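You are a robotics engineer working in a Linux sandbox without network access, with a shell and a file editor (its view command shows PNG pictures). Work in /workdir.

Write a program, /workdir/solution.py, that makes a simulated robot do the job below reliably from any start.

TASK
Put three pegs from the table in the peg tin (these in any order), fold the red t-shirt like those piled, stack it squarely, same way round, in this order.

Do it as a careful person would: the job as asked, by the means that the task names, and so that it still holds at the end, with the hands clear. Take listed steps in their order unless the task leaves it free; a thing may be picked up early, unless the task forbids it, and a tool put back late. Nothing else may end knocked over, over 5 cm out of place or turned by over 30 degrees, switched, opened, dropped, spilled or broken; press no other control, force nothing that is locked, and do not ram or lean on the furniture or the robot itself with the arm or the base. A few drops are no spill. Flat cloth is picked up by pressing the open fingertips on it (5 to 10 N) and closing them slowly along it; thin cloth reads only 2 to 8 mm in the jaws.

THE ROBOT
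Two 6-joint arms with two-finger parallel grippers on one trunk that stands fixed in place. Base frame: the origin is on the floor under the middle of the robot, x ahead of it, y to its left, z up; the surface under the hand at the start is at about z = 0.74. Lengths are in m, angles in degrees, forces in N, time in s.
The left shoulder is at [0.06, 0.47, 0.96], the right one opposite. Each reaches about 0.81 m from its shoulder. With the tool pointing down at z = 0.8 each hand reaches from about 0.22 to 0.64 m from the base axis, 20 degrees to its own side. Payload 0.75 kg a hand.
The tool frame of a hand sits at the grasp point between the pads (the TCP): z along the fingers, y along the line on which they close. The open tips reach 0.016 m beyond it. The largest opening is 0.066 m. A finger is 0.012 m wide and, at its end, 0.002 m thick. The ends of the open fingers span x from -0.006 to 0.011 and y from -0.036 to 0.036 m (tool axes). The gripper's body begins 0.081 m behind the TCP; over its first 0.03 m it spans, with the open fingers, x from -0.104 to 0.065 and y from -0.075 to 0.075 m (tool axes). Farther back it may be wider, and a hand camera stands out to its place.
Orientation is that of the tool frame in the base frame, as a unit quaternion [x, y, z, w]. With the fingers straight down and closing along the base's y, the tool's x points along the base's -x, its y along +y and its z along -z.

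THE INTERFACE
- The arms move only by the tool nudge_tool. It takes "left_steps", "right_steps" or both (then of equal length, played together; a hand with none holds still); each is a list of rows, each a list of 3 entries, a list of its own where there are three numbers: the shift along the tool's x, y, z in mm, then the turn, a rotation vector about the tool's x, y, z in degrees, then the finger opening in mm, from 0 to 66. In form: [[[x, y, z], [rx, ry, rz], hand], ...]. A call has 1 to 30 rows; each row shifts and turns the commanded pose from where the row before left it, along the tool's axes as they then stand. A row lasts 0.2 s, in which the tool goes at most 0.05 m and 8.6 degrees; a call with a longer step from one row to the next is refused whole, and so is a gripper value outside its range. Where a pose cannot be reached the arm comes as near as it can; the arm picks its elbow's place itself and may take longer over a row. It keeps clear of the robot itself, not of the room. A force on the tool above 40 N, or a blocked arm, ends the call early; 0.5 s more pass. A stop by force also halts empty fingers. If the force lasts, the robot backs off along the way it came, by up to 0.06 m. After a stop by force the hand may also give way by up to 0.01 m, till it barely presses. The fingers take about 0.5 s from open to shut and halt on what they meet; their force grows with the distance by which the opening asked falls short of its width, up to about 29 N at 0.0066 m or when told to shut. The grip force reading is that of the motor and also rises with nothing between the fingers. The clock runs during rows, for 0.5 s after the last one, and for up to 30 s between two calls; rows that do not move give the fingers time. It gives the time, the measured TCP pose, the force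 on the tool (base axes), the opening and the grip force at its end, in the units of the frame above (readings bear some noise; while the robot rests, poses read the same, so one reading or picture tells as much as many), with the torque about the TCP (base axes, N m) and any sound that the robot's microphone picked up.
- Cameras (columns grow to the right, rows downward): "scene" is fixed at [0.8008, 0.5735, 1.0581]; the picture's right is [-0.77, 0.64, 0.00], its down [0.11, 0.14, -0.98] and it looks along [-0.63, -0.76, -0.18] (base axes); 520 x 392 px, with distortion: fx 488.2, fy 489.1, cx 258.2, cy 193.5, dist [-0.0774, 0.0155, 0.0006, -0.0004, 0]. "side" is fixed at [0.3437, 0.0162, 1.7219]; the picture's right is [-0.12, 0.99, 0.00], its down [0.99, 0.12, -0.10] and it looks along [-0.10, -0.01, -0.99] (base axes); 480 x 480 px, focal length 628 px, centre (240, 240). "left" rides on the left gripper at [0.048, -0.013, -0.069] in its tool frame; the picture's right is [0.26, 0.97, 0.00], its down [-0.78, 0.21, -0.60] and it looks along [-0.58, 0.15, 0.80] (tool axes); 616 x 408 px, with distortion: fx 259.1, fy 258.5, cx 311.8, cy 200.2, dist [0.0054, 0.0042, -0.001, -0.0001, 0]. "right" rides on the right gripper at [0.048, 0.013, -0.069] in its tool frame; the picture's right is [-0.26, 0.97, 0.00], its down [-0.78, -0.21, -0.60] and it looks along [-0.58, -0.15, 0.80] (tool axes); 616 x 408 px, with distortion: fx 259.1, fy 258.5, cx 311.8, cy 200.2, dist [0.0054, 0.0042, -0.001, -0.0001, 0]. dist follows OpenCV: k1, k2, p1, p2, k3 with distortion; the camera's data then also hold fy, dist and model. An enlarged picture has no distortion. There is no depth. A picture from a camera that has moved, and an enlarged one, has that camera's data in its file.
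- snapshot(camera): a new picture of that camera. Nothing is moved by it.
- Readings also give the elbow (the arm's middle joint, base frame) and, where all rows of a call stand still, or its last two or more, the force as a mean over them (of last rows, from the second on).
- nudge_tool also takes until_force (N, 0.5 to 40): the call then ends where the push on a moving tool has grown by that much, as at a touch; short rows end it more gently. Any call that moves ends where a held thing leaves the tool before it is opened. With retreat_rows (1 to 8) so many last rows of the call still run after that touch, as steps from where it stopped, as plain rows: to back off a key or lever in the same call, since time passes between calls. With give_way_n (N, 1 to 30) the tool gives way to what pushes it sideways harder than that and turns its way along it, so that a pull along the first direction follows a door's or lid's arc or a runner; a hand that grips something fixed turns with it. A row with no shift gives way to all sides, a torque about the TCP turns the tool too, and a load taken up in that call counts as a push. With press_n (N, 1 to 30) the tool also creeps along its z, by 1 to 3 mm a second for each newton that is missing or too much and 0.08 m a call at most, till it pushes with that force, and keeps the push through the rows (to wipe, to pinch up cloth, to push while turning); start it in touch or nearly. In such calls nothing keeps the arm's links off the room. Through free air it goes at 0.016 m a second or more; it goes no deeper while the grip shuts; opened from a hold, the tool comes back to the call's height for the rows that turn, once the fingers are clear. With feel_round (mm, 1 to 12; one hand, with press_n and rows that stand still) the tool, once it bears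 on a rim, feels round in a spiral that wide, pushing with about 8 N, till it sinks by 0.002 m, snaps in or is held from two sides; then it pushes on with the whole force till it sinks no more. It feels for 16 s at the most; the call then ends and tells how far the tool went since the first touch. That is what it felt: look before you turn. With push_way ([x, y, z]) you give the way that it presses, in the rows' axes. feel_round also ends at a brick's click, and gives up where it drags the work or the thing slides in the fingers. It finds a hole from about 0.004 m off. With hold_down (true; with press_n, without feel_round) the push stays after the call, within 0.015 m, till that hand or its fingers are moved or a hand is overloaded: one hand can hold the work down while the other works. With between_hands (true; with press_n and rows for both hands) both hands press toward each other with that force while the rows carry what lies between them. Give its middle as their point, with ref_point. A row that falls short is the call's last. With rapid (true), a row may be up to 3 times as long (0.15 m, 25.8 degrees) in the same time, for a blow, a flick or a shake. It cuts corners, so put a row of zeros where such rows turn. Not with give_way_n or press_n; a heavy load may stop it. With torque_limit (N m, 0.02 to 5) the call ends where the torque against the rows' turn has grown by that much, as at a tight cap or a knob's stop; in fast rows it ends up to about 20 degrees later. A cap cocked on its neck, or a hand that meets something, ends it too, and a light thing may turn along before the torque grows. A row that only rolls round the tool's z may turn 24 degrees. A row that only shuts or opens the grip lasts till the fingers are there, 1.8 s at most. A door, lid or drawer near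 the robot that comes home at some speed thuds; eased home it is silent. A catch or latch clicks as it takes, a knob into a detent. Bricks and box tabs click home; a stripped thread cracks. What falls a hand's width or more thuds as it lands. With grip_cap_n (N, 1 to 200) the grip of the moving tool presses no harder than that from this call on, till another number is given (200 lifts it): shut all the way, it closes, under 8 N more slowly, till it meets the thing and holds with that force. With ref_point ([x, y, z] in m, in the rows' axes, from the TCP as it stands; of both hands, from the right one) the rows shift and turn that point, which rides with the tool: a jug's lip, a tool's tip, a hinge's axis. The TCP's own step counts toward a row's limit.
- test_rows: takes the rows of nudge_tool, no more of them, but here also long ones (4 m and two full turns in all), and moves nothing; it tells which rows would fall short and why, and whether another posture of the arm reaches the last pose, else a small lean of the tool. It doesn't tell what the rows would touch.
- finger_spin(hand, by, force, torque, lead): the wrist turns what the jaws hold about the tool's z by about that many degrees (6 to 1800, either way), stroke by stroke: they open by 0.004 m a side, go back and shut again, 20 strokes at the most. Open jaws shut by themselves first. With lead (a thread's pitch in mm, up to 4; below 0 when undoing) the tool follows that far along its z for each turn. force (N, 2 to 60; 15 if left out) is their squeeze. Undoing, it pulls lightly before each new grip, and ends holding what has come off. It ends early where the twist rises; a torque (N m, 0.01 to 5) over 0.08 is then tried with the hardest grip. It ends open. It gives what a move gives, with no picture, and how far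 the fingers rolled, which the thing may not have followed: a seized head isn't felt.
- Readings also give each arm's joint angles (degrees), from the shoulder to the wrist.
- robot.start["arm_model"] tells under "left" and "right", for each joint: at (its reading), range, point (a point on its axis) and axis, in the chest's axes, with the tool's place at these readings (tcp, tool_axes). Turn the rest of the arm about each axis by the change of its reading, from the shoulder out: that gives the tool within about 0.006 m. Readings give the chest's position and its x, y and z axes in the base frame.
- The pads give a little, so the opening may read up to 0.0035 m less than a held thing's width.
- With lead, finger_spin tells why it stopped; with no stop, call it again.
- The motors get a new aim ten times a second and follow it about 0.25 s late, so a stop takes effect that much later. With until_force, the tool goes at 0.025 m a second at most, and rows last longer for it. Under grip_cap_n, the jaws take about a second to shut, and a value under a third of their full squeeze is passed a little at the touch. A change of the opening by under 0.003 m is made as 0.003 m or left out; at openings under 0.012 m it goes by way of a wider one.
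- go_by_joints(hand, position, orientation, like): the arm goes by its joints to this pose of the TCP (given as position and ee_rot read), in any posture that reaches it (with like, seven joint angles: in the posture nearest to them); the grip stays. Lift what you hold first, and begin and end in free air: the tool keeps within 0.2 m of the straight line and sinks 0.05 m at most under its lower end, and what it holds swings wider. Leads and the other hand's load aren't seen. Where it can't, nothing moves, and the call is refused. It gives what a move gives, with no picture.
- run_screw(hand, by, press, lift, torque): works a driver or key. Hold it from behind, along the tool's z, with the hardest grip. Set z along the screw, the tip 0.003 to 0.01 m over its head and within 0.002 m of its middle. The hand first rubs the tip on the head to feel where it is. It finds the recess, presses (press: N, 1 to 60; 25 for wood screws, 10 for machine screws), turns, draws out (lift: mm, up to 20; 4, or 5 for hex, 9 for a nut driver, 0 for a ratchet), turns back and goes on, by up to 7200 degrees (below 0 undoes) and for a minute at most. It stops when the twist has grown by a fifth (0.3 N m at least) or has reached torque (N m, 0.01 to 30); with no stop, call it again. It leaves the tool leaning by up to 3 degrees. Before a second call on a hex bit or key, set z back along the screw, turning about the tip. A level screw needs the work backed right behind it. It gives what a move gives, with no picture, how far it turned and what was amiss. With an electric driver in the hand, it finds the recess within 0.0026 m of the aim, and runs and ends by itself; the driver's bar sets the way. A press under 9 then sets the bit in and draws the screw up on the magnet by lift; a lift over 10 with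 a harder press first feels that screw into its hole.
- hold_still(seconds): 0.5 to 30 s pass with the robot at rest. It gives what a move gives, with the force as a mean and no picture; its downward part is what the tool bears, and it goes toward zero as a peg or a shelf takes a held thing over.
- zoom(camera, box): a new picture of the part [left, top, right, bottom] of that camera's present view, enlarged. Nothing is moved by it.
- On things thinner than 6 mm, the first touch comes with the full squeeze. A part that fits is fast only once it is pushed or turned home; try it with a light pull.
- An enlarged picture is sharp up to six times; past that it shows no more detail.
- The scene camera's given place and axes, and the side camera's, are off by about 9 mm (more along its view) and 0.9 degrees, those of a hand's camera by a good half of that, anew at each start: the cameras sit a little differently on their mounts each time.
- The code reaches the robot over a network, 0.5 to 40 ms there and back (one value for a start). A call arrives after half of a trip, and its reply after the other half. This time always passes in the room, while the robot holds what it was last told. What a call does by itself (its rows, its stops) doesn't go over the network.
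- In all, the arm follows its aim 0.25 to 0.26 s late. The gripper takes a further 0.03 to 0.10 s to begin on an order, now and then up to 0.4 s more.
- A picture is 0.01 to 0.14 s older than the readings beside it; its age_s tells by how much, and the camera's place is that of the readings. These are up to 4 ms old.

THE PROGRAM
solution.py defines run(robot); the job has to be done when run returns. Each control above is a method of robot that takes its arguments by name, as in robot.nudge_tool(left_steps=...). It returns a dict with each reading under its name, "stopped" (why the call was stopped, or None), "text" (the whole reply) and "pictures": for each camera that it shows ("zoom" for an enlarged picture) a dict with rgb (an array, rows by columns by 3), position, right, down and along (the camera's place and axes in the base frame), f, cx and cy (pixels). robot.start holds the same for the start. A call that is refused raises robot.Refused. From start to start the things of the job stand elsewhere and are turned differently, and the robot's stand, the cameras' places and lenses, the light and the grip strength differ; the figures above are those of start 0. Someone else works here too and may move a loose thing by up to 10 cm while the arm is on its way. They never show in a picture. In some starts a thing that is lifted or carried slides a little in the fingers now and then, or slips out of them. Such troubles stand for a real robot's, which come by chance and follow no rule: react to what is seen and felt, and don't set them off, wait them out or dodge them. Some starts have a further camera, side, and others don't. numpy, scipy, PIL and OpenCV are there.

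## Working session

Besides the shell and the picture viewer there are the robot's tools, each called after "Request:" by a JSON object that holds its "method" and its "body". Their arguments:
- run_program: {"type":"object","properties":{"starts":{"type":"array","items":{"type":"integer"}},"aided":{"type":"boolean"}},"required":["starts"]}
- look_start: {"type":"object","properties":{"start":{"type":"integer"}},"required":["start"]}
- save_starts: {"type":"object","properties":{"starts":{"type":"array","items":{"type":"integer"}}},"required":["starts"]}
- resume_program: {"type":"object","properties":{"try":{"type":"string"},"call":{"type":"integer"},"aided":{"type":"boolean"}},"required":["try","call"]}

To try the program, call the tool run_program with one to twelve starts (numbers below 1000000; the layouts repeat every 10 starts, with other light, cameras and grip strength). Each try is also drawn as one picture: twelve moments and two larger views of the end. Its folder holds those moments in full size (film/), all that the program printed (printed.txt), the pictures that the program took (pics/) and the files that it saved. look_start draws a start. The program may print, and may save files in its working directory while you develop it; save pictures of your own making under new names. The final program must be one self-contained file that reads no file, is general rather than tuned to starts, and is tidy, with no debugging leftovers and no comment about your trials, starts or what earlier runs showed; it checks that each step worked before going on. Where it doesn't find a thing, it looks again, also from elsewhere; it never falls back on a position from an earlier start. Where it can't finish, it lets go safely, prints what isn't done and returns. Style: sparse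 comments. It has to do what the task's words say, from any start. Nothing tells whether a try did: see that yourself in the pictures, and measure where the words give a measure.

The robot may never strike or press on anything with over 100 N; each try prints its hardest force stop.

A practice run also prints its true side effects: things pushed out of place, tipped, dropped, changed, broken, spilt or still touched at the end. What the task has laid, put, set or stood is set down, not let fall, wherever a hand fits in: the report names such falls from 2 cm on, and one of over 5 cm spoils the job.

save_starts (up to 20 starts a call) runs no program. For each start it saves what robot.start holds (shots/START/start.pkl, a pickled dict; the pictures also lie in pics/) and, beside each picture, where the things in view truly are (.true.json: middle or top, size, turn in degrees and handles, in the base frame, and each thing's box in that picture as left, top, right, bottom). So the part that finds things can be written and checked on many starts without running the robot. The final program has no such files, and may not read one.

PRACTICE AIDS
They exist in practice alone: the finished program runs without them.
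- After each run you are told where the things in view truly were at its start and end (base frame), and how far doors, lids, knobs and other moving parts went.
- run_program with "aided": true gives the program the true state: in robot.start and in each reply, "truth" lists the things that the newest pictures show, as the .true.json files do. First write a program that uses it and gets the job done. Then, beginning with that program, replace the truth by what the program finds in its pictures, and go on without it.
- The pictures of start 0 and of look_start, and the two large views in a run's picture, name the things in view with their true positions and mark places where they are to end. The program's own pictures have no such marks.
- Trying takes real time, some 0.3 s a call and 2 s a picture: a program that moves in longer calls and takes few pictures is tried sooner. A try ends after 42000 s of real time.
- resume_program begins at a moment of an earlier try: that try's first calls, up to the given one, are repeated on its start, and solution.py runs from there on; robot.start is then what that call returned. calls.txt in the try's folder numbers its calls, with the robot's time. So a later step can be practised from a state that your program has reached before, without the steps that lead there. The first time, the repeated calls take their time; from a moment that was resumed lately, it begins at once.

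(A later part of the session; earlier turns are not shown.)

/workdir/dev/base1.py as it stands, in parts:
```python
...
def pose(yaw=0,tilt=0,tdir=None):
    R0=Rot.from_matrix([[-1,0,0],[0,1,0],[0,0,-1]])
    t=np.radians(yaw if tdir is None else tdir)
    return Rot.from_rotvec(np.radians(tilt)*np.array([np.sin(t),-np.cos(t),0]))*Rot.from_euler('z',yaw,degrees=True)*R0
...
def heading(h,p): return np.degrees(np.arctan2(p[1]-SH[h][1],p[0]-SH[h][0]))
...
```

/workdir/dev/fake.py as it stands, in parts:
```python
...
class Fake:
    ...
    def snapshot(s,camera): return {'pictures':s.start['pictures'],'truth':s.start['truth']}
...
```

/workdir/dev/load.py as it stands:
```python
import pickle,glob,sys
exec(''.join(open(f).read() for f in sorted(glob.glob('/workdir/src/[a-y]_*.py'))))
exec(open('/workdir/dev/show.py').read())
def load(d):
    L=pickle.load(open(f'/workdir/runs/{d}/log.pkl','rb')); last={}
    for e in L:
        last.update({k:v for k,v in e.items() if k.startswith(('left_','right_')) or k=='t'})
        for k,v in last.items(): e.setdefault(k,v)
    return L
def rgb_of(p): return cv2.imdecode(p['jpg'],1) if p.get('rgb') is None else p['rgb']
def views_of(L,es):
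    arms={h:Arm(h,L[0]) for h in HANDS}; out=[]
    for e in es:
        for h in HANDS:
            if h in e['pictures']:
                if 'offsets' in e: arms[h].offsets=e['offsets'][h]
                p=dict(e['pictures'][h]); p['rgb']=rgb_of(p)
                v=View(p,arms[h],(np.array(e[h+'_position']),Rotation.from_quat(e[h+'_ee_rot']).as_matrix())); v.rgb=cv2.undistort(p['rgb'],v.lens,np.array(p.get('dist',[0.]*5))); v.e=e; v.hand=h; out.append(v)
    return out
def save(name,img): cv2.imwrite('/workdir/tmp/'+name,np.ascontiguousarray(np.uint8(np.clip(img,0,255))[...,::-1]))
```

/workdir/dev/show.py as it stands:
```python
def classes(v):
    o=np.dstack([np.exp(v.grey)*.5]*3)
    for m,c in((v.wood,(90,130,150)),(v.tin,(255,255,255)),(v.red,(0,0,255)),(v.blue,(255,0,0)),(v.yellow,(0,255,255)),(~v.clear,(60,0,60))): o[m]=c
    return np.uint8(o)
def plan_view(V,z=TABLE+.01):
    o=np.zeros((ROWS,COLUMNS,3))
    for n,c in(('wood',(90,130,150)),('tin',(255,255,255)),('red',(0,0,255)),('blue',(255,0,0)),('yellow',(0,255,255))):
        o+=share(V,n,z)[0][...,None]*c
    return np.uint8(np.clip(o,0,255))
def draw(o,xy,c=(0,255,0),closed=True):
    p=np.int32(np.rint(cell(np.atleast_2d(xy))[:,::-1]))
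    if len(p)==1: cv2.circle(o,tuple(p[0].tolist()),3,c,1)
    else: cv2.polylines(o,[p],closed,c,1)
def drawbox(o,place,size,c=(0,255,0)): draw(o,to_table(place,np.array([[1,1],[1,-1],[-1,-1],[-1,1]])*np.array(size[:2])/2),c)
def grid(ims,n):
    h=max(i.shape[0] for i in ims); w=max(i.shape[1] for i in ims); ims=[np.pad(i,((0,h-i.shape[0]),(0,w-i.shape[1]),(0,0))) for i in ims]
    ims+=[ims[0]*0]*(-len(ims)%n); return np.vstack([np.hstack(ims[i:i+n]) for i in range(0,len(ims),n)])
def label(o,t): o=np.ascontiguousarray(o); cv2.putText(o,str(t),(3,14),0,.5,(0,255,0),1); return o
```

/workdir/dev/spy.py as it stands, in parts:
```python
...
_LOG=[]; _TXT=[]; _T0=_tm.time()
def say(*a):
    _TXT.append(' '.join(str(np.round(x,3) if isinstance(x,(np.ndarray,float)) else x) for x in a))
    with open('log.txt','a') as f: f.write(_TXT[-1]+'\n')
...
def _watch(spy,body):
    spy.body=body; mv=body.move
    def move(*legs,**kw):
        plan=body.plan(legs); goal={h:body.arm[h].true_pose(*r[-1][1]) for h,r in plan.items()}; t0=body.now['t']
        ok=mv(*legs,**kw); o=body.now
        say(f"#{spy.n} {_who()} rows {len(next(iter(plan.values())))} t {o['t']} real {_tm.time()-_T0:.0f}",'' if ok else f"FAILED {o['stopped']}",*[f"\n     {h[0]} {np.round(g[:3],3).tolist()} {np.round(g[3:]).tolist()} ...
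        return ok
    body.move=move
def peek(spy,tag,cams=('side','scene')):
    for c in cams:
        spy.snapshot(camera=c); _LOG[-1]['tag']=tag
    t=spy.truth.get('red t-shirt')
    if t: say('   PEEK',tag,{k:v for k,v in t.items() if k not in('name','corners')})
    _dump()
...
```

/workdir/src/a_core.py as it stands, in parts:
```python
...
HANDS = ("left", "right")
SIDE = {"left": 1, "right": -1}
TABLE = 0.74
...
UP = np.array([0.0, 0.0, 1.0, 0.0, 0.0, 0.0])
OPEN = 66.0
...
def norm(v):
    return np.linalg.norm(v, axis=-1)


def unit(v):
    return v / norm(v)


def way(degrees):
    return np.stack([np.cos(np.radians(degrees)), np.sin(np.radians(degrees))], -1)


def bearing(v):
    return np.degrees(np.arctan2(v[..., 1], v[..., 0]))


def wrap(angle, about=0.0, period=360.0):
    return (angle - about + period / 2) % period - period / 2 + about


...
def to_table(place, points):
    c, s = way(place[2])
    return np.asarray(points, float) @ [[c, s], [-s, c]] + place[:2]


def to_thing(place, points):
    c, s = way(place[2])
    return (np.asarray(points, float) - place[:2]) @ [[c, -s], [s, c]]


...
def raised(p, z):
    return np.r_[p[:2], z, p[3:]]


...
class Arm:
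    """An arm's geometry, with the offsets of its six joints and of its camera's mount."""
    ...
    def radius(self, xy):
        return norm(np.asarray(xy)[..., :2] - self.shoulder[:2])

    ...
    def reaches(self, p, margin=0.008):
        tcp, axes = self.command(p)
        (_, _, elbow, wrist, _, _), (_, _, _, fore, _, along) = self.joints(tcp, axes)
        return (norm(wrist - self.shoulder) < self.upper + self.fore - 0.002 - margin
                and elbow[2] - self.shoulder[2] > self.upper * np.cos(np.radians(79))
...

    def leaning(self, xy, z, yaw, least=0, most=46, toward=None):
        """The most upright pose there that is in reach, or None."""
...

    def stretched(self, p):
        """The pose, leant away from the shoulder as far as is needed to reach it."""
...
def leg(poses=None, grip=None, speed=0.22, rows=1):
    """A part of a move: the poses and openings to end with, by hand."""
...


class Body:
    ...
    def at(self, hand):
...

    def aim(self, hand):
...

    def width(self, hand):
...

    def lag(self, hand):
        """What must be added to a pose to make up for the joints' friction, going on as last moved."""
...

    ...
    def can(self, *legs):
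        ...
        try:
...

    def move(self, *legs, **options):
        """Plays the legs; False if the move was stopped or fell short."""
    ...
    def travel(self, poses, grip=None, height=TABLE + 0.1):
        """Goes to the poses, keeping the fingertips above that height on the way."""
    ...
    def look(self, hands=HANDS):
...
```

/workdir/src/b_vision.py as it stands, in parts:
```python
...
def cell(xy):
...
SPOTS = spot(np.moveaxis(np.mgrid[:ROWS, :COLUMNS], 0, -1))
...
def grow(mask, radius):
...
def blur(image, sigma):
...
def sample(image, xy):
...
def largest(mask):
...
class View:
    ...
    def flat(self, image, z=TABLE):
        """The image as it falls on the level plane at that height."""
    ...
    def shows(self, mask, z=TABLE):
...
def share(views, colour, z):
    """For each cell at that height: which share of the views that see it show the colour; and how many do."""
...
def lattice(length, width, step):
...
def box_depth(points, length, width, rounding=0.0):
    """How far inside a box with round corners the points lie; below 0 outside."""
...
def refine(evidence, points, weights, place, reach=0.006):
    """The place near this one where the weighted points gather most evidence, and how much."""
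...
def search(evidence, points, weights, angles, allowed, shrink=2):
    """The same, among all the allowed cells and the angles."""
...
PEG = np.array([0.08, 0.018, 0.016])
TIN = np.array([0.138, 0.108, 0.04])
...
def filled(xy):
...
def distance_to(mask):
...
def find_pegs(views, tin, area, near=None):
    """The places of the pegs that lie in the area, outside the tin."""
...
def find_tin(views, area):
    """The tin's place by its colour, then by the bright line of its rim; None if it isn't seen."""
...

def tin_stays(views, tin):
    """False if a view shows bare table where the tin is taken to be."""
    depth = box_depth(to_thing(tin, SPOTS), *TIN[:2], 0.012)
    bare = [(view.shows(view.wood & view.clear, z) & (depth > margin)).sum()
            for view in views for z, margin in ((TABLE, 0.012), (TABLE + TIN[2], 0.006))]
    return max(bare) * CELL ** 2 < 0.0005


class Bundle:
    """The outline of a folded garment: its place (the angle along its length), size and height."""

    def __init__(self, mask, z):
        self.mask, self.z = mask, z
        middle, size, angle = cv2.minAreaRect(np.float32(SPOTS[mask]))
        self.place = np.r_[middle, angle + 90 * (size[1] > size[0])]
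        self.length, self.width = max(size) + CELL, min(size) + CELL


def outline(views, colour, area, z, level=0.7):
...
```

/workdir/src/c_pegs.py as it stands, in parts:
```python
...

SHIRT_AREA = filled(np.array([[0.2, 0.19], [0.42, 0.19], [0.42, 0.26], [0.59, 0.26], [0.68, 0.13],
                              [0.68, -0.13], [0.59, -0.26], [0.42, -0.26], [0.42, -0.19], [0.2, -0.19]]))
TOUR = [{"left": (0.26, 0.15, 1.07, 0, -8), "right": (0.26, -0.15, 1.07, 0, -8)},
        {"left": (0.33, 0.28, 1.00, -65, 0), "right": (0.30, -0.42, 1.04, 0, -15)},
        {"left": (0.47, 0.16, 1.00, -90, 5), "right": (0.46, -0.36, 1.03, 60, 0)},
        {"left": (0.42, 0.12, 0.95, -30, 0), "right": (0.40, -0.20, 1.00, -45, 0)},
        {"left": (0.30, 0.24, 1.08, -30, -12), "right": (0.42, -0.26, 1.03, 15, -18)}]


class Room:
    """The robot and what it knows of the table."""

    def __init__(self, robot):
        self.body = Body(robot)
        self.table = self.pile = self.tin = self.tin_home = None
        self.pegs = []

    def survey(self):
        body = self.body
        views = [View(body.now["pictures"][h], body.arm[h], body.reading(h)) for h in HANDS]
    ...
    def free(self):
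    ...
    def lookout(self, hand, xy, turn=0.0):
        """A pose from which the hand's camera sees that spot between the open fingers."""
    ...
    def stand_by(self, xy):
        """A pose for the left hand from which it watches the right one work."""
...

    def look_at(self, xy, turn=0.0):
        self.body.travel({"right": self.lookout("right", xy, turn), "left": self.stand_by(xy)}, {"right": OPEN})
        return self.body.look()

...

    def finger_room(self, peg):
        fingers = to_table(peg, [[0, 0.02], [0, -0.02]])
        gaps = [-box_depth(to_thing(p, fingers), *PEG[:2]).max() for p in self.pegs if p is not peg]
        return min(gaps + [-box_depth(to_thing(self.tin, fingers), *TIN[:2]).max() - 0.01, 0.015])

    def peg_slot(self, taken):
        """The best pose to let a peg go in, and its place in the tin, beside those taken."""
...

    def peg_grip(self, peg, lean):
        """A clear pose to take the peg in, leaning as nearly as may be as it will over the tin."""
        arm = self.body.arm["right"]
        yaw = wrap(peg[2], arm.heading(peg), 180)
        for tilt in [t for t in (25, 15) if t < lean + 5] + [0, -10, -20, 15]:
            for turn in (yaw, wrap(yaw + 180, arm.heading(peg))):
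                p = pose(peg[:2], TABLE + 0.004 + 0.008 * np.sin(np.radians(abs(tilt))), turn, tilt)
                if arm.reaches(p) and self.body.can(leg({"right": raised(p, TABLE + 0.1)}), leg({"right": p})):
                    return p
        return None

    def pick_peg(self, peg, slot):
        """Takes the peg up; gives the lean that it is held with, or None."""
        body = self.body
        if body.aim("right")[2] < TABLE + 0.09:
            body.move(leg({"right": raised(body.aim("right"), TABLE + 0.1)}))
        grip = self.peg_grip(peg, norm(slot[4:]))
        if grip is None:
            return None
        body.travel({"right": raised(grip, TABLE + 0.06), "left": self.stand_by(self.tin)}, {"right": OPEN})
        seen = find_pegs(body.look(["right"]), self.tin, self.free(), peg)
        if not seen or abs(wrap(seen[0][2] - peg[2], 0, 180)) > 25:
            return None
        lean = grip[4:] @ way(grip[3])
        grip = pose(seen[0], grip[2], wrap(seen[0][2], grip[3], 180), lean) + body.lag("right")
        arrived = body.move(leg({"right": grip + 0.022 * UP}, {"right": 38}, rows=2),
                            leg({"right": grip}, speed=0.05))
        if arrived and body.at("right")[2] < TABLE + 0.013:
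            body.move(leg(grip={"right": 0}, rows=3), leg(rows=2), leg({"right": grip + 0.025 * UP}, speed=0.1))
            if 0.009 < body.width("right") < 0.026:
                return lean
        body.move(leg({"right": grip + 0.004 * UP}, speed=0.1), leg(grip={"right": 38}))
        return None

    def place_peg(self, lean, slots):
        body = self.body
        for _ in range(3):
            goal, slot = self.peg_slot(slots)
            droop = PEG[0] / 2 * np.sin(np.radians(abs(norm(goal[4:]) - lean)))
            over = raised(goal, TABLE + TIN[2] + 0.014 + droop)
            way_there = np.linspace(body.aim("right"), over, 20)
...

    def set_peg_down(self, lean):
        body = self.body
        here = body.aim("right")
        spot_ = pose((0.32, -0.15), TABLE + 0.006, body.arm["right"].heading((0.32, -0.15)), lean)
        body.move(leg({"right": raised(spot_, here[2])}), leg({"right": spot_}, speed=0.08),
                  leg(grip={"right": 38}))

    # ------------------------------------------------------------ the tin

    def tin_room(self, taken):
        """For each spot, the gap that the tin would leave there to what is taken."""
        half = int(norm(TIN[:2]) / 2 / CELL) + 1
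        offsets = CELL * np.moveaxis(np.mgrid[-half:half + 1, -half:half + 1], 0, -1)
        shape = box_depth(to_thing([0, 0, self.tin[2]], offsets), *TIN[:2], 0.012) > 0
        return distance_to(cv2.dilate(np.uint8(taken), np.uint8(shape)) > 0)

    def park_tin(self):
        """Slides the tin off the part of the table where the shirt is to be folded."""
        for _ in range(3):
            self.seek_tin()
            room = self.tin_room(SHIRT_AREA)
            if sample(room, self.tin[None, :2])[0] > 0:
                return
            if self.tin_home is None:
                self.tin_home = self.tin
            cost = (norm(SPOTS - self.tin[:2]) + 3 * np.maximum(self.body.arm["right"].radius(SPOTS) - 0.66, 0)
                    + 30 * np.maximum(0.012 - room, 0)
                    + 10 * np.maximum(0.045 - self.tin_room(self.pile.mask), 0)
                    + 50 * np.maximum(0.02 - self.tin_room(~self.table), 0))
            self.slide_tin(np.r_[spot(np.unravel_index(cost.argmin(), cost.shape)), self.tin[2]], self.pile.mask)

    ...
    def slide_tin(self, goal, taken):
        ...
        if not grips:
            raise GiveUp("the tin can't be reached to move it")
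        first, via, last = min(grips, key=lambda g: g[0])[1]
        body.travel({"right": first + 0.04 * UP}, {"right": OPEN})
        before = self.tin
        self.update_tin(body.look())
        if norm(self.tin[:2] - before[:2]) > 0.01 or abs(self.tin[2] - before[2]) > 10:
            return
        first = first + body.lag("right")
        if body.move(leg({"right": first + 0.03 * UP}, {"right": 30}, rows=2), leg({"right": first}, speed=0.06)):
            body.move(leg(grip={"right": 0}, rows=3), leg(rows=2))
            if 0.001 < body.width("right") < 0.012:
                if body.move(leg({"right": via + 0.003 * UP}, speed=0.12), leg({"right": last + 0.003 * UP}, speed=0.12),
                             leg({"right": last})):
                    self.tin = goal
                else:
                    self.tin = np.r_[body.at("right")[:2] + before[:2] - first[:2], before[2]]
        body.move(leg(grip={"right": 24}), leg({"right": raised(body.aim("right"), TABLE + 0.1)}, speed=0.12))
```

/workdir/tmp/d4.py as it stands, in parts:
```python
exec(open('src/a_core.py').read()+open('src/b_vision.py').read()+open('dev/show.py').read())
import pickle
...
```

View /workdir/tmp/a.png

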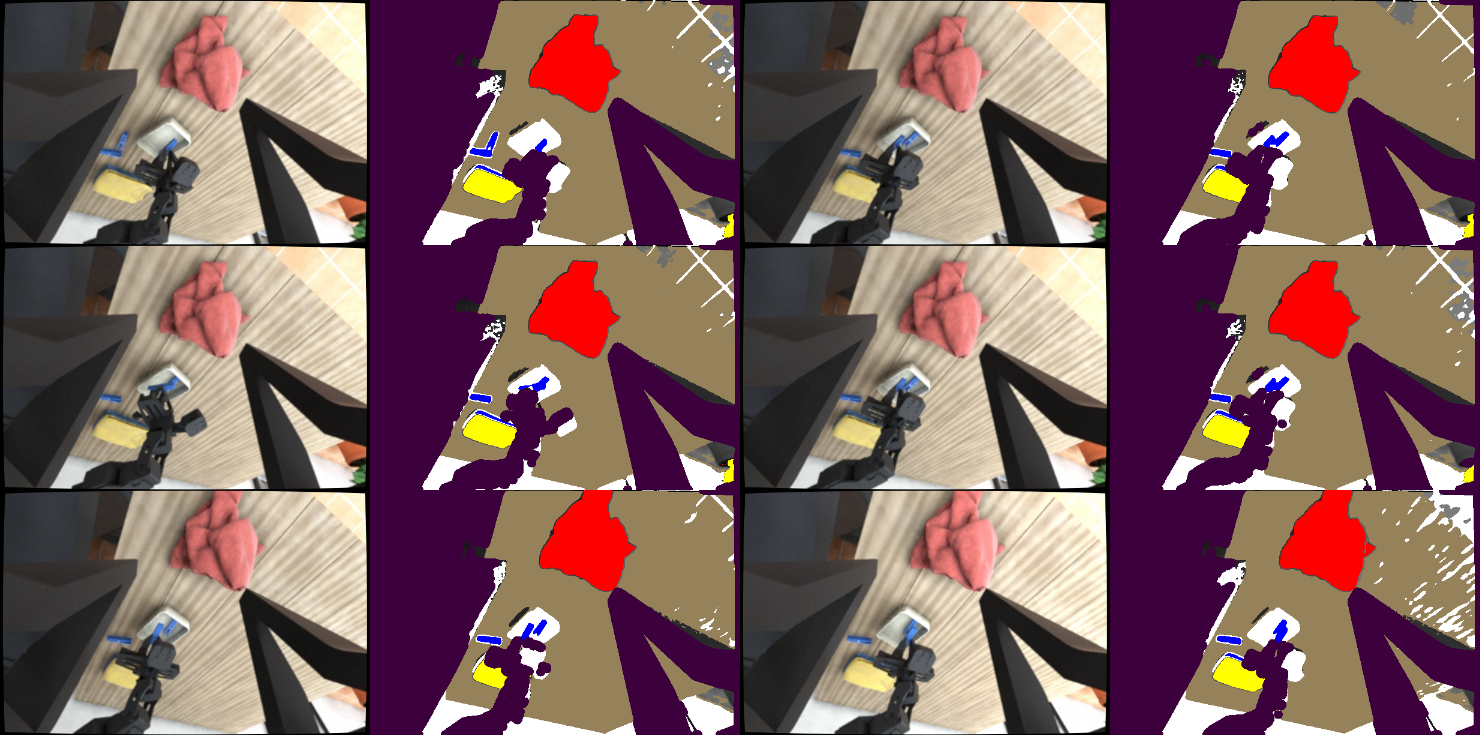

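```bash
cd /workdir; python - <<'E'
s=open('src/b_vision.py').read()
a=s.index('def tin_stays'); b=s.index('class Bundle:')
s=s[:a]+'''def tin_stays(before, now, tin):
    """Compares two views from one place: False if bare table shows where the tin was."""
    z = TABLE + TIN[2]
    was = grow(before.shows(before.tin & before.clear, z), -2) & (box_depth(to_thing(tin, SPOTS), *TIN[:2]) > -0.04)
    return (was & now.shows(now.wood & now.clear, z)).sum() < 0.06 * was.sum()


'''+s[b:]
open('src/b_vision.py','w').write(s)

s=open('src/c_pegs.py').read()
a=s.index('SHIRT_AREA'); b=s.index('TOUR')
s=s[:a]+s[b:]
s=s.replace('''self.table = self.pile = self.tin = self.tin_home = None
''','''self.table = self.pile = self.tin = self.tin_view = self.tin_home = None
''')
a=s.index('    def look_at('); b=s.index('    def finger_room')
s=s[:a]+'''    def look_from(self, poses):
        self.body.travel(poses, {h: OPEN for h in poses if self.body.grip[h] > 0})
        return self.body.look()

    def update_tin(self, views):
        tin = find_tin(views, self.table & (norm(SPOTS - self.tin[:2]) < 0.16))
        if tin is not None:
            self.tin = np.r_[tin[:2], wrap(tin[2], self.tin[2], 180)]
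        return tin is not None

    def seek_tin(self):
        views = []
        for turn in (0, -40, 40):
            before = self.tin
            views += self.look_from({"right": self.lookout("right", self.tin, turn), "left": self.stand_by(self.tin)})
            self.tin_view = views[-2]
            if self.update_tin(views) and (norm(self.tin[:2] - before[:2]) < 0.02 or turn):
                return views
        self.survey()
        return views

    # ------------------------------------------------------------ pegs

    def stow_pegs(self, count=3):
        self.seek_tin()
        spare = max(len(self.pegs) - count, 0)
        slots, missed, checked = [], [], False
        for _ in range(6 * count):
            if not self.pegs or len(slots) >= count and len(self.pegs) <= spare:
                if checked:
                    break
                self.seek_pegs(thorough=len(slots) < count)
                checked = True
                continue
            peg = min(self.pegs, key=lambda p: (sum(norm(p[:2] - m[:2]) < 0.03 for m in missed),
                                                -self.finger_room(p), norm(p[:2] - self.tin[:2])))
            self.pegs = [p for p in self.pegs if p is not peg]
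            held, checked = self.pick_peg(peg, self.peg_slot(slots)[0]), False
            if held is None or not self.place_peg(held, slots):
                missed.append(peg)
                self.seek_pegs()
                self.pegs = [p for p in self.pegs if sum(norm(p[:2] - m[:2]) < 0.03 for m in missed) < 4]
        return len(slots) >= count and len(self.pegs) <= spare or checked and not self.pegs and bool(missed)

    def seek_pegs(self, thorough=False):
        views = self.seek_tin()
        for stop in TOUR if thorough else [OVERVIEW]:
            views += self.look_from({h: pose((x, y), z, yaw, lean) for h, (x, y, z, yaw, lean) in stop.items()})
        self.pegs = find_pegs(views, self.tin, self.free())

'''+s[b:]
s=s.replace('''

class Room:''','''OVERVIEW = {"left": (0.27, 0.11, 1.07, 0, -8), "right": (0.27, -0.23, 1.07, 0, -8)}


class Room:''').replace("15, -18)}]OVERVIEW","15, -18)}]\nOVERVIEW")
a=s.index('    def peg_grip'); b=s.index('    # ------------------------------------------------------------ the tin')
s=s[:a]+'''    def peg_grip(self, peg, lean):
        """A clear pose to take the peg in, leaning as nearly as may be as it will over the tin."""
        arm = self.body.arm["right"]
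        yaw = wrap(peg[2], arm.heading(peg), 180)
        leans = [t * way(yaw) for t in (25, 15) if t < lean + 5] + [(0, 0)]
        for tilt in leans + [(-8, 0), (-15, 0), (-22, 0)]:
            along, across = abs(to_thing([0, 0, yaw], tilt))
            p = np.r_[peg[:2], TABLE + 0.005 + 0.00014 * along + 0.00022 * across, yaw, tilt]
            nearer = p - [0.012, 0, 0.01, 0, 0, 0]
            if arm.reaches(p) and self.body.can(leg({"right": raised(nearer, TABLE + 0.1)}), leg({"right": nearer})):
                return p
        return None

    def pick_peg(self, peg, slot):
        """Takes the peg up; gives the lean that it is held with, or None."""
        body = self.body
        if body.aim("right")[2] < TABLE + 0.09:
            body.move(leg({"right": raised(body.aim("right"), TABLE + 0.1)}))
        grip = self.peg_grip(peg, norm(slot[4:]))
        if grip is None:
            return None
        body.travel({"right": raised(grip, TABLE + 0.06), "left": self.stand_by(self.tin)}, {"right": OPEN})
        seen = find_pegs(body.look(["right"]), self.tin, self.free(), peg)
        if not seen or abs(wrap(seen[0][2] - peg[2], 0, 180)) > 25:
            return None
        grip = np.r_[seen[0][:2], grip[2], wrap(seen[0][2], grip[3], 180), grip[4:]] + body.lag("right")
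        arrived = body.move(leg({"right": grip + 0.024 * UP}, {"right": 36}, rows=2),
                            leg({"right": grip}, speed=0.05))
        if arrived and body.at("right")[2] < TABLE + 0.016:
            body.move(leg(grip={"right": 0}, rows=3), leg(rows=2), leg({"right": grip + 0.04 * UP}, speed=0.1))
            if 0.009 < body.width("right") < 0.026:
                return grip[4:] @ way(grip[3])
            body.move(leg({"right": grip + 0.004 * UP}, speed=0.1))
        body.move(leg(grip={"right": 36}))
        return None

    def place_peg(self, lean, slots):
        body = self.body
        for _ in range(3):
            goal, slot = self.peg_slot(slots)
            droop = PEG[0] / 2 * np.sin(np.radians(abs(norm(goal[4:]) - lean)))
            over = raised(goal, TABLE + TIN[2] + 0.035 + droop)
            way_there = np.linspace(body.aim("right"), over, 20)
            blocked = ((box_depth(to_thing(self.tin, way_there[:, :2]), *TIN[:2]) > -0.075)
                       | (sample(distance_to(self.pile.mask), way_there[:, :2]) < 0.075))
            rise = way_there[max(blocked.argmax() - 1, 0)]
            low = max(body.aim("right")[2], TABLE + 0.04 + droop * blocked.argmax() / 20)
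            body.move(leg({"right": raised(rise, low), "left": self.stand_by(self.tin)}),
                      leg({"right": raised(rise, over[2] + 0.01)}))
            if body.width("right") < 0.009 or tin_stays(self.tin_view, *body.look(["left"]), self.tin):
                break
            self.seek_tin()
        else:
            goal, slot = self.peg_slot(slots)
            over = raised(goal, over[2])
        body.move(leg({"right": over + 0.01 * UP}), leg({"right": over - 0.012 * UP}))
        if body.width("right") < 0.009:
            body.move(leg(grip={"right": 36}))
            return False
        goal = goal + 0.7 * droop * UP + body.lag("right")
        body.move(leg({"right": goal}, speed=0.06))
        body.move(leg(grip={"right": 1000 * body.width("right") + 9}), leg(rows=1),
                  leg({"right": raised(goal, TABLE + 0.11)}, speed=0.12))
        slots.append(slot)
        return True

'''+s[b:]
s=s.replace('''    def park_tin(self):
        """Slides the tin off the part of the table where the shirt is to be folded."""
        for _ in range(3):
            self.seek_tin()
            room = self.tin_room(SHIRT_AREA)
''','''    def park_tin(self, area):
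        """Slides the tin out of that area."""
        for _ in range(3):
            self.seek_tin()
            room = self.tin_room(area)
''')
s=s.replace('''        first = first + body.lag("right")
        if body.move(leg({"right": first + 0.03 * UP}''','''        first = first + body.lag("right") + 0.004 * UP
        if body.move(leg({"right": first + 0.03 * UP}''')
open('src/c_pegs.py','w').write(s)
E
sed -n '/def radial/,/^def /p' dev/base1.py; grep -A2 "^.*\(out\|lift\|lay\) " runs/007_start21/log.txt | cut -c1-220 | head -24
python - <<'E'
exec(open('/workdir/dev/load.py').read())
L=load('008_start1'); arm=Arm('right',L[0])
for x,z in ((.44,1.18),(.6,1.18),(.66,1.17),(.7,1.17),(.7,1.07),(.58,.95),(.44,.83),(.33,.77),(.27,.75)):
    p=arm.stretched(pose((x,-.15),z,35)); print(x,z,p[4:].round(),arm.reaches(p))
for xy in ((.255,-.44),(.265,-.54),(.3,-.36),(.27,-.37)):
    print(xy,[l for l in range(-40,50,5) if arm.reaches(np.r_[xy,.79,-90,l,0])])
E
```

```text
def radial(h,p,t0=0,yaw=None):
    y=heading(h,p) if yaw is None else yaw
    for t in range(t0,90,2):
        if reach_ok(h,p,pose(y,t)): return pose(y,t)
    say('unreachable',h,p)
    return pose(y,45)
class Bot:
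    def __init__(s,robot):
        s.r=robot; s.last=robot.start; s.t0=time.time()
        s.p={h:np.array(s.last[h+'_position']) for h in H}
        s.R={h:Rot.from_quat(s.last[h+'_ee_rot']) for h in H}
        s.g={h:(66. if s.last[h+'_finger_force']<5 else 0) for h in H}
        s.n=0
    def rep(s,tag=''):
        o=s.last
        say(f'#{s.n}',tag,'t',o['t'],f'real {time.time()-s.t0:.0f}','stopped',o['stopped'])
        for h in H:
            say('   ',h[0],s.p[h].round(3),'e',((np.array(o[h+'_position'])-s.p[h])*1000).round(0),'r',np.degrees((Rot.from_quat(o[h+'_ee_rot'])*s.R[h].inv()).as_rotvec()).round(0),'F',o[h+'_force'],'w',o[h+'_gripper_width'],o[h+'_finger_force'])
        extra=[l for l in o['text'].split('\n') if not l.startswith(('t:','left','right','chest'))]
        if extra: say('    TEXT',extra)
    def path(s,segs,tag='',**kw):
        hs=[h for h in H if any(h in g for g in segs)]
        rows={h:[] for h in hs}
        for sg in segs:
            n=sg.get('n',1); step=sg.get('step',.045); rot=sg.get('rot',8.4)
            tg={}
            for h in hs:
                p,R,g=sg.get(h,(None,None,None))
                tg[h]=(s.p[h] if p is None else np.array(p,float),s.R[h] if R is None else R,s.g[h] if g is None else g)
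                n=max(n,int(np.ceil(np.linalg.norm(tg[h][0]-s.p[h])/step)),int(np.ceil(np.degrees((s.R[h].inv()*tg[h][1]).magnitude())/rot)))
            for h,(p,R,g) in tg.items():
                d=(p-s.p[h])/n; rv=(s.R[h].inv()*R).as_rotvec()/n; Rc=s.R[h]
                for i in range(n):
                    rows[h].append([(Rc.inv().apply(d)*1000).tolist(),np.degrees(rv).tolist(),float(s.g[h]+(g-s.g[h])*(i+1)/n)]); Rc=Rc*Rot.from_rotvec(rv)
                    if not reach_ok(h,s.p[h]+d*(i+1),Rc,0): say('   row out of reach',h,(s.p[h]+d*(i+1)).round(3))
                s.p[h]=p; s.R[h]=R; s.g[h]=g
        N=len(rows[hs[0]])
        for i in range(0,N,30):
            s.last=s.r.nudge_tool(**{h+'_steps':rows[h][i:i+30] for h in hs},**kw); s.n+=1
            s.rep(f'{tag} rows {N}')
            if s.last['stopped'] or (i+30>=N and max(np.linalg.norm(s.p[h]-s.last[h+'_position']) for h in hs)>.06):
                say('SHORT',s.last['text']); s.sync(hs); break
        return s.last
    def sync(s,hs=H):
        for h in hs:
            s.p[h]=np.array(s.last[h+'_position']); s.R[h]=Rot.from_quat(s.last[h+'_ee_rot'])
def shot(b,cam,tag='',box=None):
#5 lift rows 15 t 14.8 real 382 stopped None
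    l [0.44  0.235 1.2  ] e [-6. -2. -2.] r [-1.  0. -0.] F [-5.8, 1.2, -5.8] w 0.0032 4.8
    r [ 0.44  -0.075  1.2  ] e [-4.  4. -2.] r [-0.  0.  0.] F [-7.1, -7.3, -8.1] w 0.0013 23.4
--
#8 out rows 7 t 16.9 real 416 stopped None
    l [0.66  0.235 1.19 ] e [-5. -3. -3.] r [-1.  1. -0.] F [-10.6, 1.5, -5.6] w 0.0032 4.9
    r [ 0.66  -0.075  1.19 ] e [-1.  3. -9.] r [-1.  1.  0.] F [-11.4, -6.2, -4.9] w 0.0013 23.4
--
#11 lay rows 16 t 20.8 real 485 stopped None
    l [0.27  0.235 0.768] e [ 2. -3.  0.] r [-1. -0.  0.] F [2.4, -2.5, -3.1] w 0.0032 4.5
    r [ 0.27  -0.075  0.768] e [ 5. -2. -6.] r [-1. -0.  0.] F [2.9, 6.0, -4.0] w 0.0013 23.1
0.44 1.18 [17. 14.] True
0.6 1.18 [41. 24.] True
0.66 1.17 [51. 27.] True
0.7 1.17 [61. 30.] True
0.7 1.07 [48. 24.] True
0.58 0.95 [12.  7.] True
0.44 0.83 [0. 0.] True
0.33 0.77 [0. 0.] True
0.27 0.75 [0. 0.] True
(0.255, -0.44) [-40, -35, -30, -25, -20, -15, -10, -5, 0, 5, 10, 15, 20, 25, 30, 35, 40, 45]
(0.265, -0.54) [-40, -35, -30, -25, -20, -15, -10, -5, 0, 5, 10, 15, 20, 25, 30, 35, 40, 45]
(0.3, -0.36) [-40, -35, -30, -25, -20, -15, -10, -5, 0, 5, 10, 15, 20, 25, 30, 35, 40, 45]
(0.27, -0.37) [-40, -35, -30, -25, -20, -15, -10, -5, 0, 5, 10, 15, 20, 25, 30, 35, 40, 45]
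```

```bash
cd /workdir; cat > src/d_shirt.py <<'E'
# ---------------------------------------------------------------- the shirt

# Half the outline of a shirt that lies flat: along it from the collar's tips, and across.
HALF_SHIRT = np.array([(-0.007, 0), (0, 0.055), (-0.018, 0.07), (-0.043, 0.15), (-0.095, 0.245),
                       (-0.183, 0.197), (-0.17, 0.153), (-0.4, 0.153)])
SHIRT = np.r_[HALF_SHIRT[:0:-1] * [1, -1], HALF_SHIRT]
HEM, FLANK = HALF_SHIRT[-1]
HEM_X = 0.27


def shirt_depth(points):
    """How far inside the flat shirt's outline the points lie; below 0 outside."""
    place = np.array([0.7, 0.0, 0.0])
    shape = filled(to_table(place, SHIRT))
    return sample(distance_to(~shape) - distance_to(shape), to_table(place, points))


SHIRT_POINTS = lattice(0.48, 0.56, 0.004) + [HEM / 2, 0]
SHIRT_DEPTH = shirt_depth(SHIRT_POINTS)


class Cloth:
    """The red shirt's outline, from above."""

    def __init__(self, views, area, z, level):
        red, count = share(views, "red", z)
        self.mask = ndimage.binary_fill_holes(largest(grow(grow((red > level) & area, 1), -1)))
        self.points = SPOTS[self.mask]
        self.evidence = blur((2.0 * self.mask - 1) * (count > 0), 1.5)
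        self.face_up = (share(views, "yellow", z)[0][grow(self.mask, -4)] > 0.5).sum() > 40

    def tip(self, direction, among=slice(None)):
        points = self.points[among]
        reach = points @ unit(direction)
        return points[reach > reach.max() - 0.003].mean(0)

    def corners(self):
        """The corners of the largest triangle in the outline."""
        hull = cv2.convexHull(np.float32(self.points))[:, 0].astype(float)
        a, b = hull[:, None, None] - hull, hull[None, :, None] - hull
        area = a[..., 0] * b[..., 1] - a[..., 1] * b[..., 0]
        return hull[list(np.unravel_index(area.argmax(), area.shape))]

    def find(self):
        """The place of the flat shirt that best covers the outline."""
        weights = np.where(SHIRT_DEPTH > 0, 1.0, -1.0 * (SHIRT_DEPTH > -0.025))
        weights *= np.where(abs(SHIRT_POINTS[:, 1]) > FLANK + 0.025, 0.5, 1)
        middle = [HEM / 2, 0]
        near = norm(SPOTS - self.points.mean(0)) < 0.08
        place, _ = search(self.evidence, SHIRT_POINTS - middle, weights, range(-180, 180, 10), near, 4)
        return np.r_[to_table(place, np.negative(middle)), place[2]]

    def fit(self, place, part):
        """The place near this one at which that part of the shirt's outline fits best."""
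        part = part & (abs(SHIRT_DEPTH) < 0.02)
        middle = SHIRT_POINTS[part].mean(0)
        fitted, _ = refine(self.evidence, SHIRT_POINTS[part] - middle, np.sign(SHIRT_DEPTH[part]),
                           np.r_[to_table(place, middle), place[2]])
        return np.r_[to_table(fitted, -middle), fitted[2]]

    def cover(self, place, part):
        return np.mean(sample(self.evidence, to_table(place, SHIRT_POINTS[part & (SHIRT_DEPTH > 0.005)])) >= 0)


class Folder:
    """Spreads, folds and stacks the shirt."""

    def __init__(self, room):
        self.room, self.body = room, room.body
        across = SPOTS[cell([0.56, 0])[0].astype(int)][room.table[cell([0.56, 0])[0].astype(int)], 1]
        self.middle = float(np.clip(SPOTS[room.pile.mask, 1].max() + 0.24, 0.0, max(across.max() - 0.26, 0.0)))
        self.place = None

    def area(self):
        half = np.array([(0.2, 0.19), (0.42, 0.19), (0.45, 0.26), (0.68, 0.26), (0.74, 0.18)])
        return filled(np.r_[half, half[::-1] * [1, -1]] + [0, self.middle])

    def see(self, z=TABLE + 0.004, level=0.55, stops=((0.27, 1.07, -8),)):
        views = []
        for x, height, lean in stops:
            views += self.room.look_from({h: pose((x, self.middle + 0.14 * SIDE[h]), height, 0, lean) for h in HANDS})
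        return Cloth(views, self.room.table, z, level)

    def see_heap(self):
        room, views = self.room, []
        middle = self.see().points.mean(0)
        for turn in (0, -50):
            views += room.look_from({"left": self.body.arm["left"].stretched(
                pose(middle + 0.02 * way(turn), TABLE + 0.29, turn - 20, -20)),
                "right": pose((middle[0] + 0.002 * turn, middle[1] - 0.32), TABLE + 0.28, 80 + turn / 3, 0)})
        return Cloth(views, room.table, TABLE + 0.006, 0.85)

    # ------------------------------------------------------------ taking hold and letting go

    def holds(self, hands):
        return all(0.0008 < self.body.width(h) < 0.03 for h in hands)

    def pinch(self, poses, opening, creep=None, hover=0.03, push=None):
        """Presses the open fingertips down at the poses and shuts them, creeping that far meanwhile."""
        body = self.body
        creep = {h: np.r_[creep[h], 0, 0, 0, 0] if creep else 0 for h in poses}
        if not body.travel({h: p + hover * UP for h, p in poses.items()}, dict.fromkeys(poses, opening), V.get('travel', TABLE + 0.1)):
            return False
        touch = {h: p + body.lag(h) for h, p in poses.items()}
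        press = {h: p - V.get('press', 7) * 0.00067 * (body.arm[h].radius(p) / 0.37) ** 1.3 * UP for h, p in touch.items()}
        if not body.move(leg({h: p + 0.008 * UP for h, p in touch.items()}, speed=0.12), leg(press, speed=0.045)):
            return False
        if push is not None:
            press = {h: p + np.r_[push, 0, 0, 0, 0] for h, p in press.items()}
            body.move(leg(press, speed=0.06))
        body.move(leg({h: p + creep[h] for h, p in press.items()}, dict.fromkeys(poses, 0), rows=4), leg(rows=2))
        return self.holds(poses)

    def let_go(self, onward, opening=24):
        """Opens the hands and draws them up and on, so that what they held falls flat."""
        body = self.body
        here = {h: body.aim(h) for h in onward}
        body.move(leg(grip=dict.fromkeys(onward, opening), rows=2), leg(rows=1),
                  leg({h: body.arm[h].stretched(p + np.r_[onward[h], 0.025, 0, 0, 0]) for h, p in here.items()}, speed=0.08),
                  leg({h: body.arm[h].stretched(p + np.r_[onward[h], 0.07, 0, 0, 0]) for h, p in here.items()}))

    def put_down(self, poses, onward):
        body = self.body
        body.move(leg({h: p + body.lag(h) for h, p in poses.items()}, speed=0.08))
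        self.let_go(onward)

    # ------------------------------------------------------------ spreading

    def spread(self, grips, span, ahead):
        """Hangs the shirt from two grips and lays it out by drawing it toward the robot."""
        body = self.body
        poses = {h: body.arm[h].leaning(xy, TABLE, body.arm[h].heading(xy), 6 * (xy[0] > 0.29)) for h, xy in grips.items()}
        if any(p is None for p in poses.values()) or not self.pinch(poses, 45, hover=0.05):
            self.let_go(dict.fromkeys(grips, (0, 0)), 45)
            return False

        def hold(x, z, slope, lean=0, width=span):
            out = {h: ahead[h] * way(slope) for h in HANDS}
            return {h: body.arm[h].leaning((x + out[h][0], self.middle + SIDE[h] * width / 2), z + out[h][1],
                                           -35 * SIDE[h], lean, 90) for h in HANDS}

        body.move(leg({h: p + 0.08 * UP for h, p in poses.items()}, speed=0.15),
                  leg(hold(0.43, 0.99, -90, 20, span - 0.04)), leg(hold(0.47, 1.2, -90, 30)), leg(rows=2))
        mark('lifted')
        far = V.get('far', 0.68)
        body.move(leg(hold(far, 1.18, -90, 40)), leg(rows=2), leg(hold(far, 1.09, -80, 40)), leg(hold(far - 0.08, 0.96, -60, 30)),
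                  leg(hold(0.45, 0.84, -30, 20)), leg(hold(0.34, 0.785, -10, 10)), leg(hold(HEM_X + 0.012, 0.765, 0)))
        self.put_down(hold(HEM_X + 0.012, TABLE + 0.008, 0), {h: (-0.008, 0.008 * SIDE[h]) for h in HANDS})
        return True

    def locate(self, cloth):
        """The shirt's place, from the middle of its collar and of its hem."""
        u, v = SHIRT_POINTS.T
        rough = cloth.find()
        collar = cloth.fit(rough, (u > -0.07) & (abs(v) < 0.13))
        hem = cloth.fit(rough, u < -0.24)
        place = np.r_[collar[:2], wrap(bearing(collar[:2] - to_table(hem, [HEM, 0])))]
        say('LOCATE', rough, collar, hem, place, 'len', norm(collar[:2] - to_table(hem, [HEM, 0])), 'band', cloth.cover(place, abs(v) < 0.1), 'all', cloth.cover(place, v < 1), cloth.face_up)
        return place

    # ------------------------------------------------------------ folding

    def fold(self, edges, crease, normal, height, lean=0):
        """Takes the edges, each a point and the way into the cloth, and lays them over the crease."""
        body = self.body
        for bite in (V.get('bite', 0.028), 0.045):
            opening = 0.042
            starts, ends, creep, held = {}, {}, {}, {}
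            for h, (edge, inward) in edges.items():
                arm = body.arm[h]
                yaw = wrap(bearing(inward) + 90, arm.heading(edge), 180)
                starts[h] = arm.leaning(edge + (bite - opening / 2) * inward, TABLE, yaw, lean)
                if starts[h] is None:
                    return False
                creep[h] = V.get('creep', 0.8) * opening / 2 * inward
                point = edge + bite * inward
                held[h] = np.r_[starts[h][:2] + creep[h], starts[h][2:]]
                ends[h] = arm.stretched(np.r_[point + 2 * ((crease[h] - point) @ normal) * normal, TABLE + height, starts[h][3:]])
            if self.pinch(starts, 1000 * opening, creep):
                break
            self.let_go(dict.fromkeys(edges, (0, 0)), 40)
        else:
            return False
        half = {h: norm((ends[h] - held[h])[:2]) / 2 for h in edges}
        body.move(*[leg({h: body.arm[h].stretched(held[h] + t * (ends[h] - held[h]) + (rise * half[h] + lift) * UP)
                         for h in edges}, speed=0.18)
                    for t, rise, lift in ((0.03, 0.25, 0.012), (0.2, 0.6, 0.012), (0.5, 0.75, 0.008), (0.8, 0.5, 0.004), (1, 0, 0.014))])
        held = self.holds(edges)
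        self.put_down(ends, dict.fromkeys(edges, 0.015 * normal))
        return held

    def fold_side(self, cloth, side, height):
        place, half = self.place, self.room.pile.width / 2
        own, other = HANDS[::side]
        along, out = way(place[2]), side * way(place[2] + 90)
        u, v = to_thing(place, cloth.points).T
        sleeve = cloth.tip(out + 0.25 * along, u > -0.23), unit(-out - 0.2 * along)
        corner = cloth.tip(out - 0.8 * along, u < -0.3), unit(along - out)
        say('SIDE', side, to_thing(place, sleeve[0]), to_thing(place, corner[0]))
        top, bottom = place[:2] + half * out, place[:2] + (half - 0.005) * out
        if V.get('two', 1):
            return self.fold({own: sleeve, other: corner}, {own: top, other: bottom}, -out, height)
        corner = corner[0], unit(0.5 * along - out)
        return self.fold({own: sleeve}, {own: top}, -out, height) and self.fold({own: corner}, {own: bottom}, -out, 0.01)

    def fold_hem(self, cloth):
        place = self.place
        along = way(place[2])
        u, v = to_thing(place, cloth.points).T
        low = u < np.percentile(u, 15)
        middle, half = (v[low].max() + v[low].min()) / 2, np.ptp(v[low]) / 2
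        edges = {}
        for h in HANDS:
            at = middle + SIDE[h] * (half - 0.022)
            edges[h] = to_table(place, [u[abs(v - at) < 0.008].min(), at]), along
        crease = to_table(place, [u.max() - self.room.pile.length - 0.004, 0])
        say('HEM', middle, half, u.min(), u.max())
        return self.fold(edges, dict.fromkeys(HANDS, crease), along, 0.022, 28)

    # ------------------------------------------------------------ stacking

    def stack(self, cloth):
        body, arm, pile = self.body, self.body.arm["right"], self.room.pile
        u, v = to_thing(self.place, cloth.points).T
        middle = (np.percentile(v, 3) + np.percentile(v, 97)) / 2
        near = u[abs(v - middle) < 0.02].min()
        length = u.max() - near
        say('PACKET', length, np.ptp(v), middle)
        along, tilt = way(self.place[2]), V.get('tilt', 10)
        opening = 0.058 if tilt < 30 else 0.048
        slide = 0.03 if tilt > 20 else 0.0
        low = to_table(self.place, [near - 0.008, middle])
        start = np.r_[low + opening / 2 * way(tilt)[0] * along, TABLE + opening / 2 * way(tilt)[1], self.place[2] + 90, tilt * along]
        while not arm.reaches(start + np.r_[0.02 * along, 0, 0, 0, 0]):
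            start[4:] += 2 * way(start[3])
        body.move(leg({"left": pose((0.3, self.middle + 0.22), 1.05, -30, 0)}))
        creep = {"right": (0.8 if tilt < 20 else -0.3) * opening / 2 * along}
        if not self.pinch({"right": start}, 1000 * opening, creep, 0.04, slide * along if slide else None):
            return False
        mark('gripped')
        bite = 0.03
        toward = way(pile.place[2])
        goal = pile.place[:2] - (length / 2 - bite) * toward
        for lean in (tilt, 20, 10, 0, -10, -20):
            end = np.r_[goal, pile.z + 0.015, pile.place[2] - 90, lean * toward]
            if lean <= tilt and body.can(leg({"right": raised(end, 1.0)}), leg({"right": end - [0.01, 0, 0.01, 0, 0, 0]})):
                break
        say('END', end)

        def at(ahead, height, lean=1.0):
            return leg({"right": arm.stretched(np.r_[end[:2] + ahead * toward, end[2] + height, end[3], lean * end[4:]])}, speed=0.15)

        drag = V.get('drag', 0.03)
        here = body.aim("right")
        body.move(leg({"right": arm.stretched(here + np.r_[0.02 * along, 0.07, 0, 0, 0])}, speed=0.12),
                  leg({"right": arm.stretched(np.r_[here[:2] + 0.1 * along, TABLE + 0.22, here[3], 0, 0])}, speed=0.15),
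                  leg({"right": arm.stretched(np.r_[here[:2] + 0.08 * along, TABLE + 0.29, here[3], 0, 0])}))
        mark('hanging', 1)
        body.move(leg(at(length - bite + drag, length + 0.02, 0)[0]), leg(rows=2))
        mark('turned', 1)
        body.move(at(length - bite + drag, length - bite - 0.01, 0), at(0.7 * length + drag, 0.58 * length, 0.3),
                  at(0.4 * length, 0.25 * length, 0.7), at(0.02, 0.02), at(0, 0.008))
        mark('laid')
        self.put_down({"right": end}, {"right": -0.015 * toward})
        return True


E
cat > dev/exp9.py <<'E'
V={}
def experiment(spy,S):
    global mark
    base=dict(drop=.045,again=0,two=1,tilt=10,creep=.8,bite=.028,drag=.03,far=.68,press=7)
    V.update(base); V.update({0:{},1:dict(tilt=42,two=0),2:dict(drop=0,again=1,tilt=25),3:dict(drop=.03,tilt=42,creep=0),
      4:dict(drop=.06,two=0,bite=.035,drag=.06),5:dict(drop=0,again=1,tilt=42,bite=.035),6:dict(tilt=25,far=.71,press=10,drag=.06),
      7:dict(two=0,creep=0,tilt=25,press=10),8:dict(drop=.06,again=1,tilt=10,drag=0),9:dict(far=.71,tilt=42,drag=.06,press=5)}[S%10])
    say(V)
    room=Room(spy); body=room.body; _watch(spy,body)
    def mark(tag,hands=0):
        if hands: spy.snapshot(camera='left'); _LOG[-1]['tag']=tag
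        peek(spy,tag)
    body.move(leg(grip=dict.fromkeys(HANDS,0),rows=2),leg(rows=2))
    room.survey()
    say('pile',room.pile.place,room.pile.length,room.pile.width,room.pile.z,'tin',room.tin,'pegs',*room.pegs)
    say('stowed',room.stow_pegs()); peek(spy,'pegs')
    f=Folder(room); say('middle',f.middle)
    room.park_tin(f.area()); peek(spy,'parked')
    def see(tag,**kw):
        n=len(_LOG); c=f.see(**kw)
        for e in _LOG[n:]: e['tag']=tag
        peek(spy,tag); return c
    def heap():
        for _ in range(3):
            n=len(_LOG); c=f.see_heap()
            for e in _LOG[n:]: e['tag']='heap'
            k=c.corners(); k=k[np.argsort(k[:,0])[:2]]; k=k[np.argsort(-k[:,1])]; m=c.points.mean(0); say('corners',k)
            V['travel']=TABLE+.14
            ok=f.spread({'left':k[0]+.014*unit(m-k[0]),'right':k[1]+.02*unit(m-k[1])},.295,{'left':0,'right':V['drop']})
            V['travel']=TABLE+.08
            if ok: return True
    if not heap(): return
    two=dict(stops=((.27,1.07,-8),(.43,1.04,-5)))
    c=see('spread',**two); f.place=f.locate(c); u,v=SHIRT_POINTS.T
    if V['again']:
        a=way(f.place[2]); g={}
        for h in HANDS:
            o=SIDE[h]*way(f.place[2]+90); g[h]=c.tip(o-1.3*a)+.015*unit(a-o)
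        t={h:to_thing(f.place,p) for h,p in g.items()}; say('again',t)
        lo=min(t[h][0] for h in HANDS)
        f.spread(g,t['left'][1]-t['right'][1]+.015,{h:t[h][0]-lo for h in HANDS})
        c=see('spread2',**two); f.place=f.locate(c)
    if c.cover(f.place,abs(v)<.1)<.9 or abs(f.place[2])>35: say('not flat'); return
    say('side',f.fold_side(c,-1,.01)); c=see('side1',**two)
    new=c.fit(f.place,(v>-.07)); say('refit',f.place,new)
    old=c.fit(f.place,(u>-.07)&(v>-.08)&(v<.13)); say('collar',old)
    say('side',f.fold_side(c,1,.014)); c=see('side2',**two)
    say('collar',c.fit(f.place,(u>-.05)&(abs(v)<.08)))
    say('hem',f.fold_hem(c)); c=see('hem',z=TABLE+.01,level=.7,**two)
    say('stack',f.stack(c))
    n=len(_LOG); p=room.pile.place
    for turn in (0,50): room.look_from({'right':room.lookout('right',p,turn),'left':room.stand_by(p)})
    room.look_from({'right':pose(p[:2]+[.02,.02],TABLE+.31,0,-18)})
    for e in _LOG[n:]: e['tag']='stacked'
    peek(spy,'stacked')
E
cat dev/fake.py | head -40
```

```text
# dry run of solution.py against a stub robot (catches typos and reach problems)
import pickle,json,glob,sys,os,numpy as np,importlib.util
from scipy.spatial.transform import Rotation as Rot
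class Fake:
    class Refused(Exception): pass
    def __init__(s,k):
        s.start=pickle.load(open(f'/workdir/shots/{k}/start.pkl','rb'))
        s.start['truth']=[t for f in sorted(glob.glob(f'/workdir/shots/{k}/pics/*.true.json')) for t in json.load(open(f))['things']]
        s.o=dict(s.start)
    def nudge_tool(s,**k):
        o=dict(s.o)
        for h in('left','right'):
            rows=k.get(h+'_steps')
            if rows:
                assert len(rows)<=30
                p=np.array(o[h+'_position']);R=Rot.from_quat(o[h+'_ee_rot']); m=3 if k.get('rapid') else 1
                for d,r,g in rows:
                    assert np.linalg.norm(d)<=50*m and (np.linalg.norm(r)<=8.6*m or (abs(r[0])+abs(r[1])<1e-6 and abs(r[2])<=24)) and 0<=g<=66,(d,r,g)
                    p=p+R.apply(d)/1000;R=R*Rot.from_rotvec(r,degrees=True)
                o[h+'_position']=p.tolist();o[h+'_ee_rot']=R.as_quat().tolist();o[h+'_gripper_width']=max(g,3)/1000; n=len(rows)
        o['t']=round(o['t']+.5+.2*n,1); s.o=o; return o
    def test_rows(s,**k): return {'text':''}
    def hold_still(s,**k): return s.o
    def snapshot(s,camera): return {'pictures':s.start['pictures'],'truth':s.start['truth']}
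os.makedirs('/workdir/tmp/fake',exist_ok=True); os.chdir('/workdir/tmp/fake')
for k in sys.argv[1].split(','):
    sp=importlib.util.spec_from_file_location('s','/workdir/solution.py'); m=importlib.util.module_from_spec(sp); sp.loader.exec_module(m)
    r=Fake(int(k)); m.run(r); print(k,r.o['t'],[l for l in m.TXT if 'reach' in l][:6])
```

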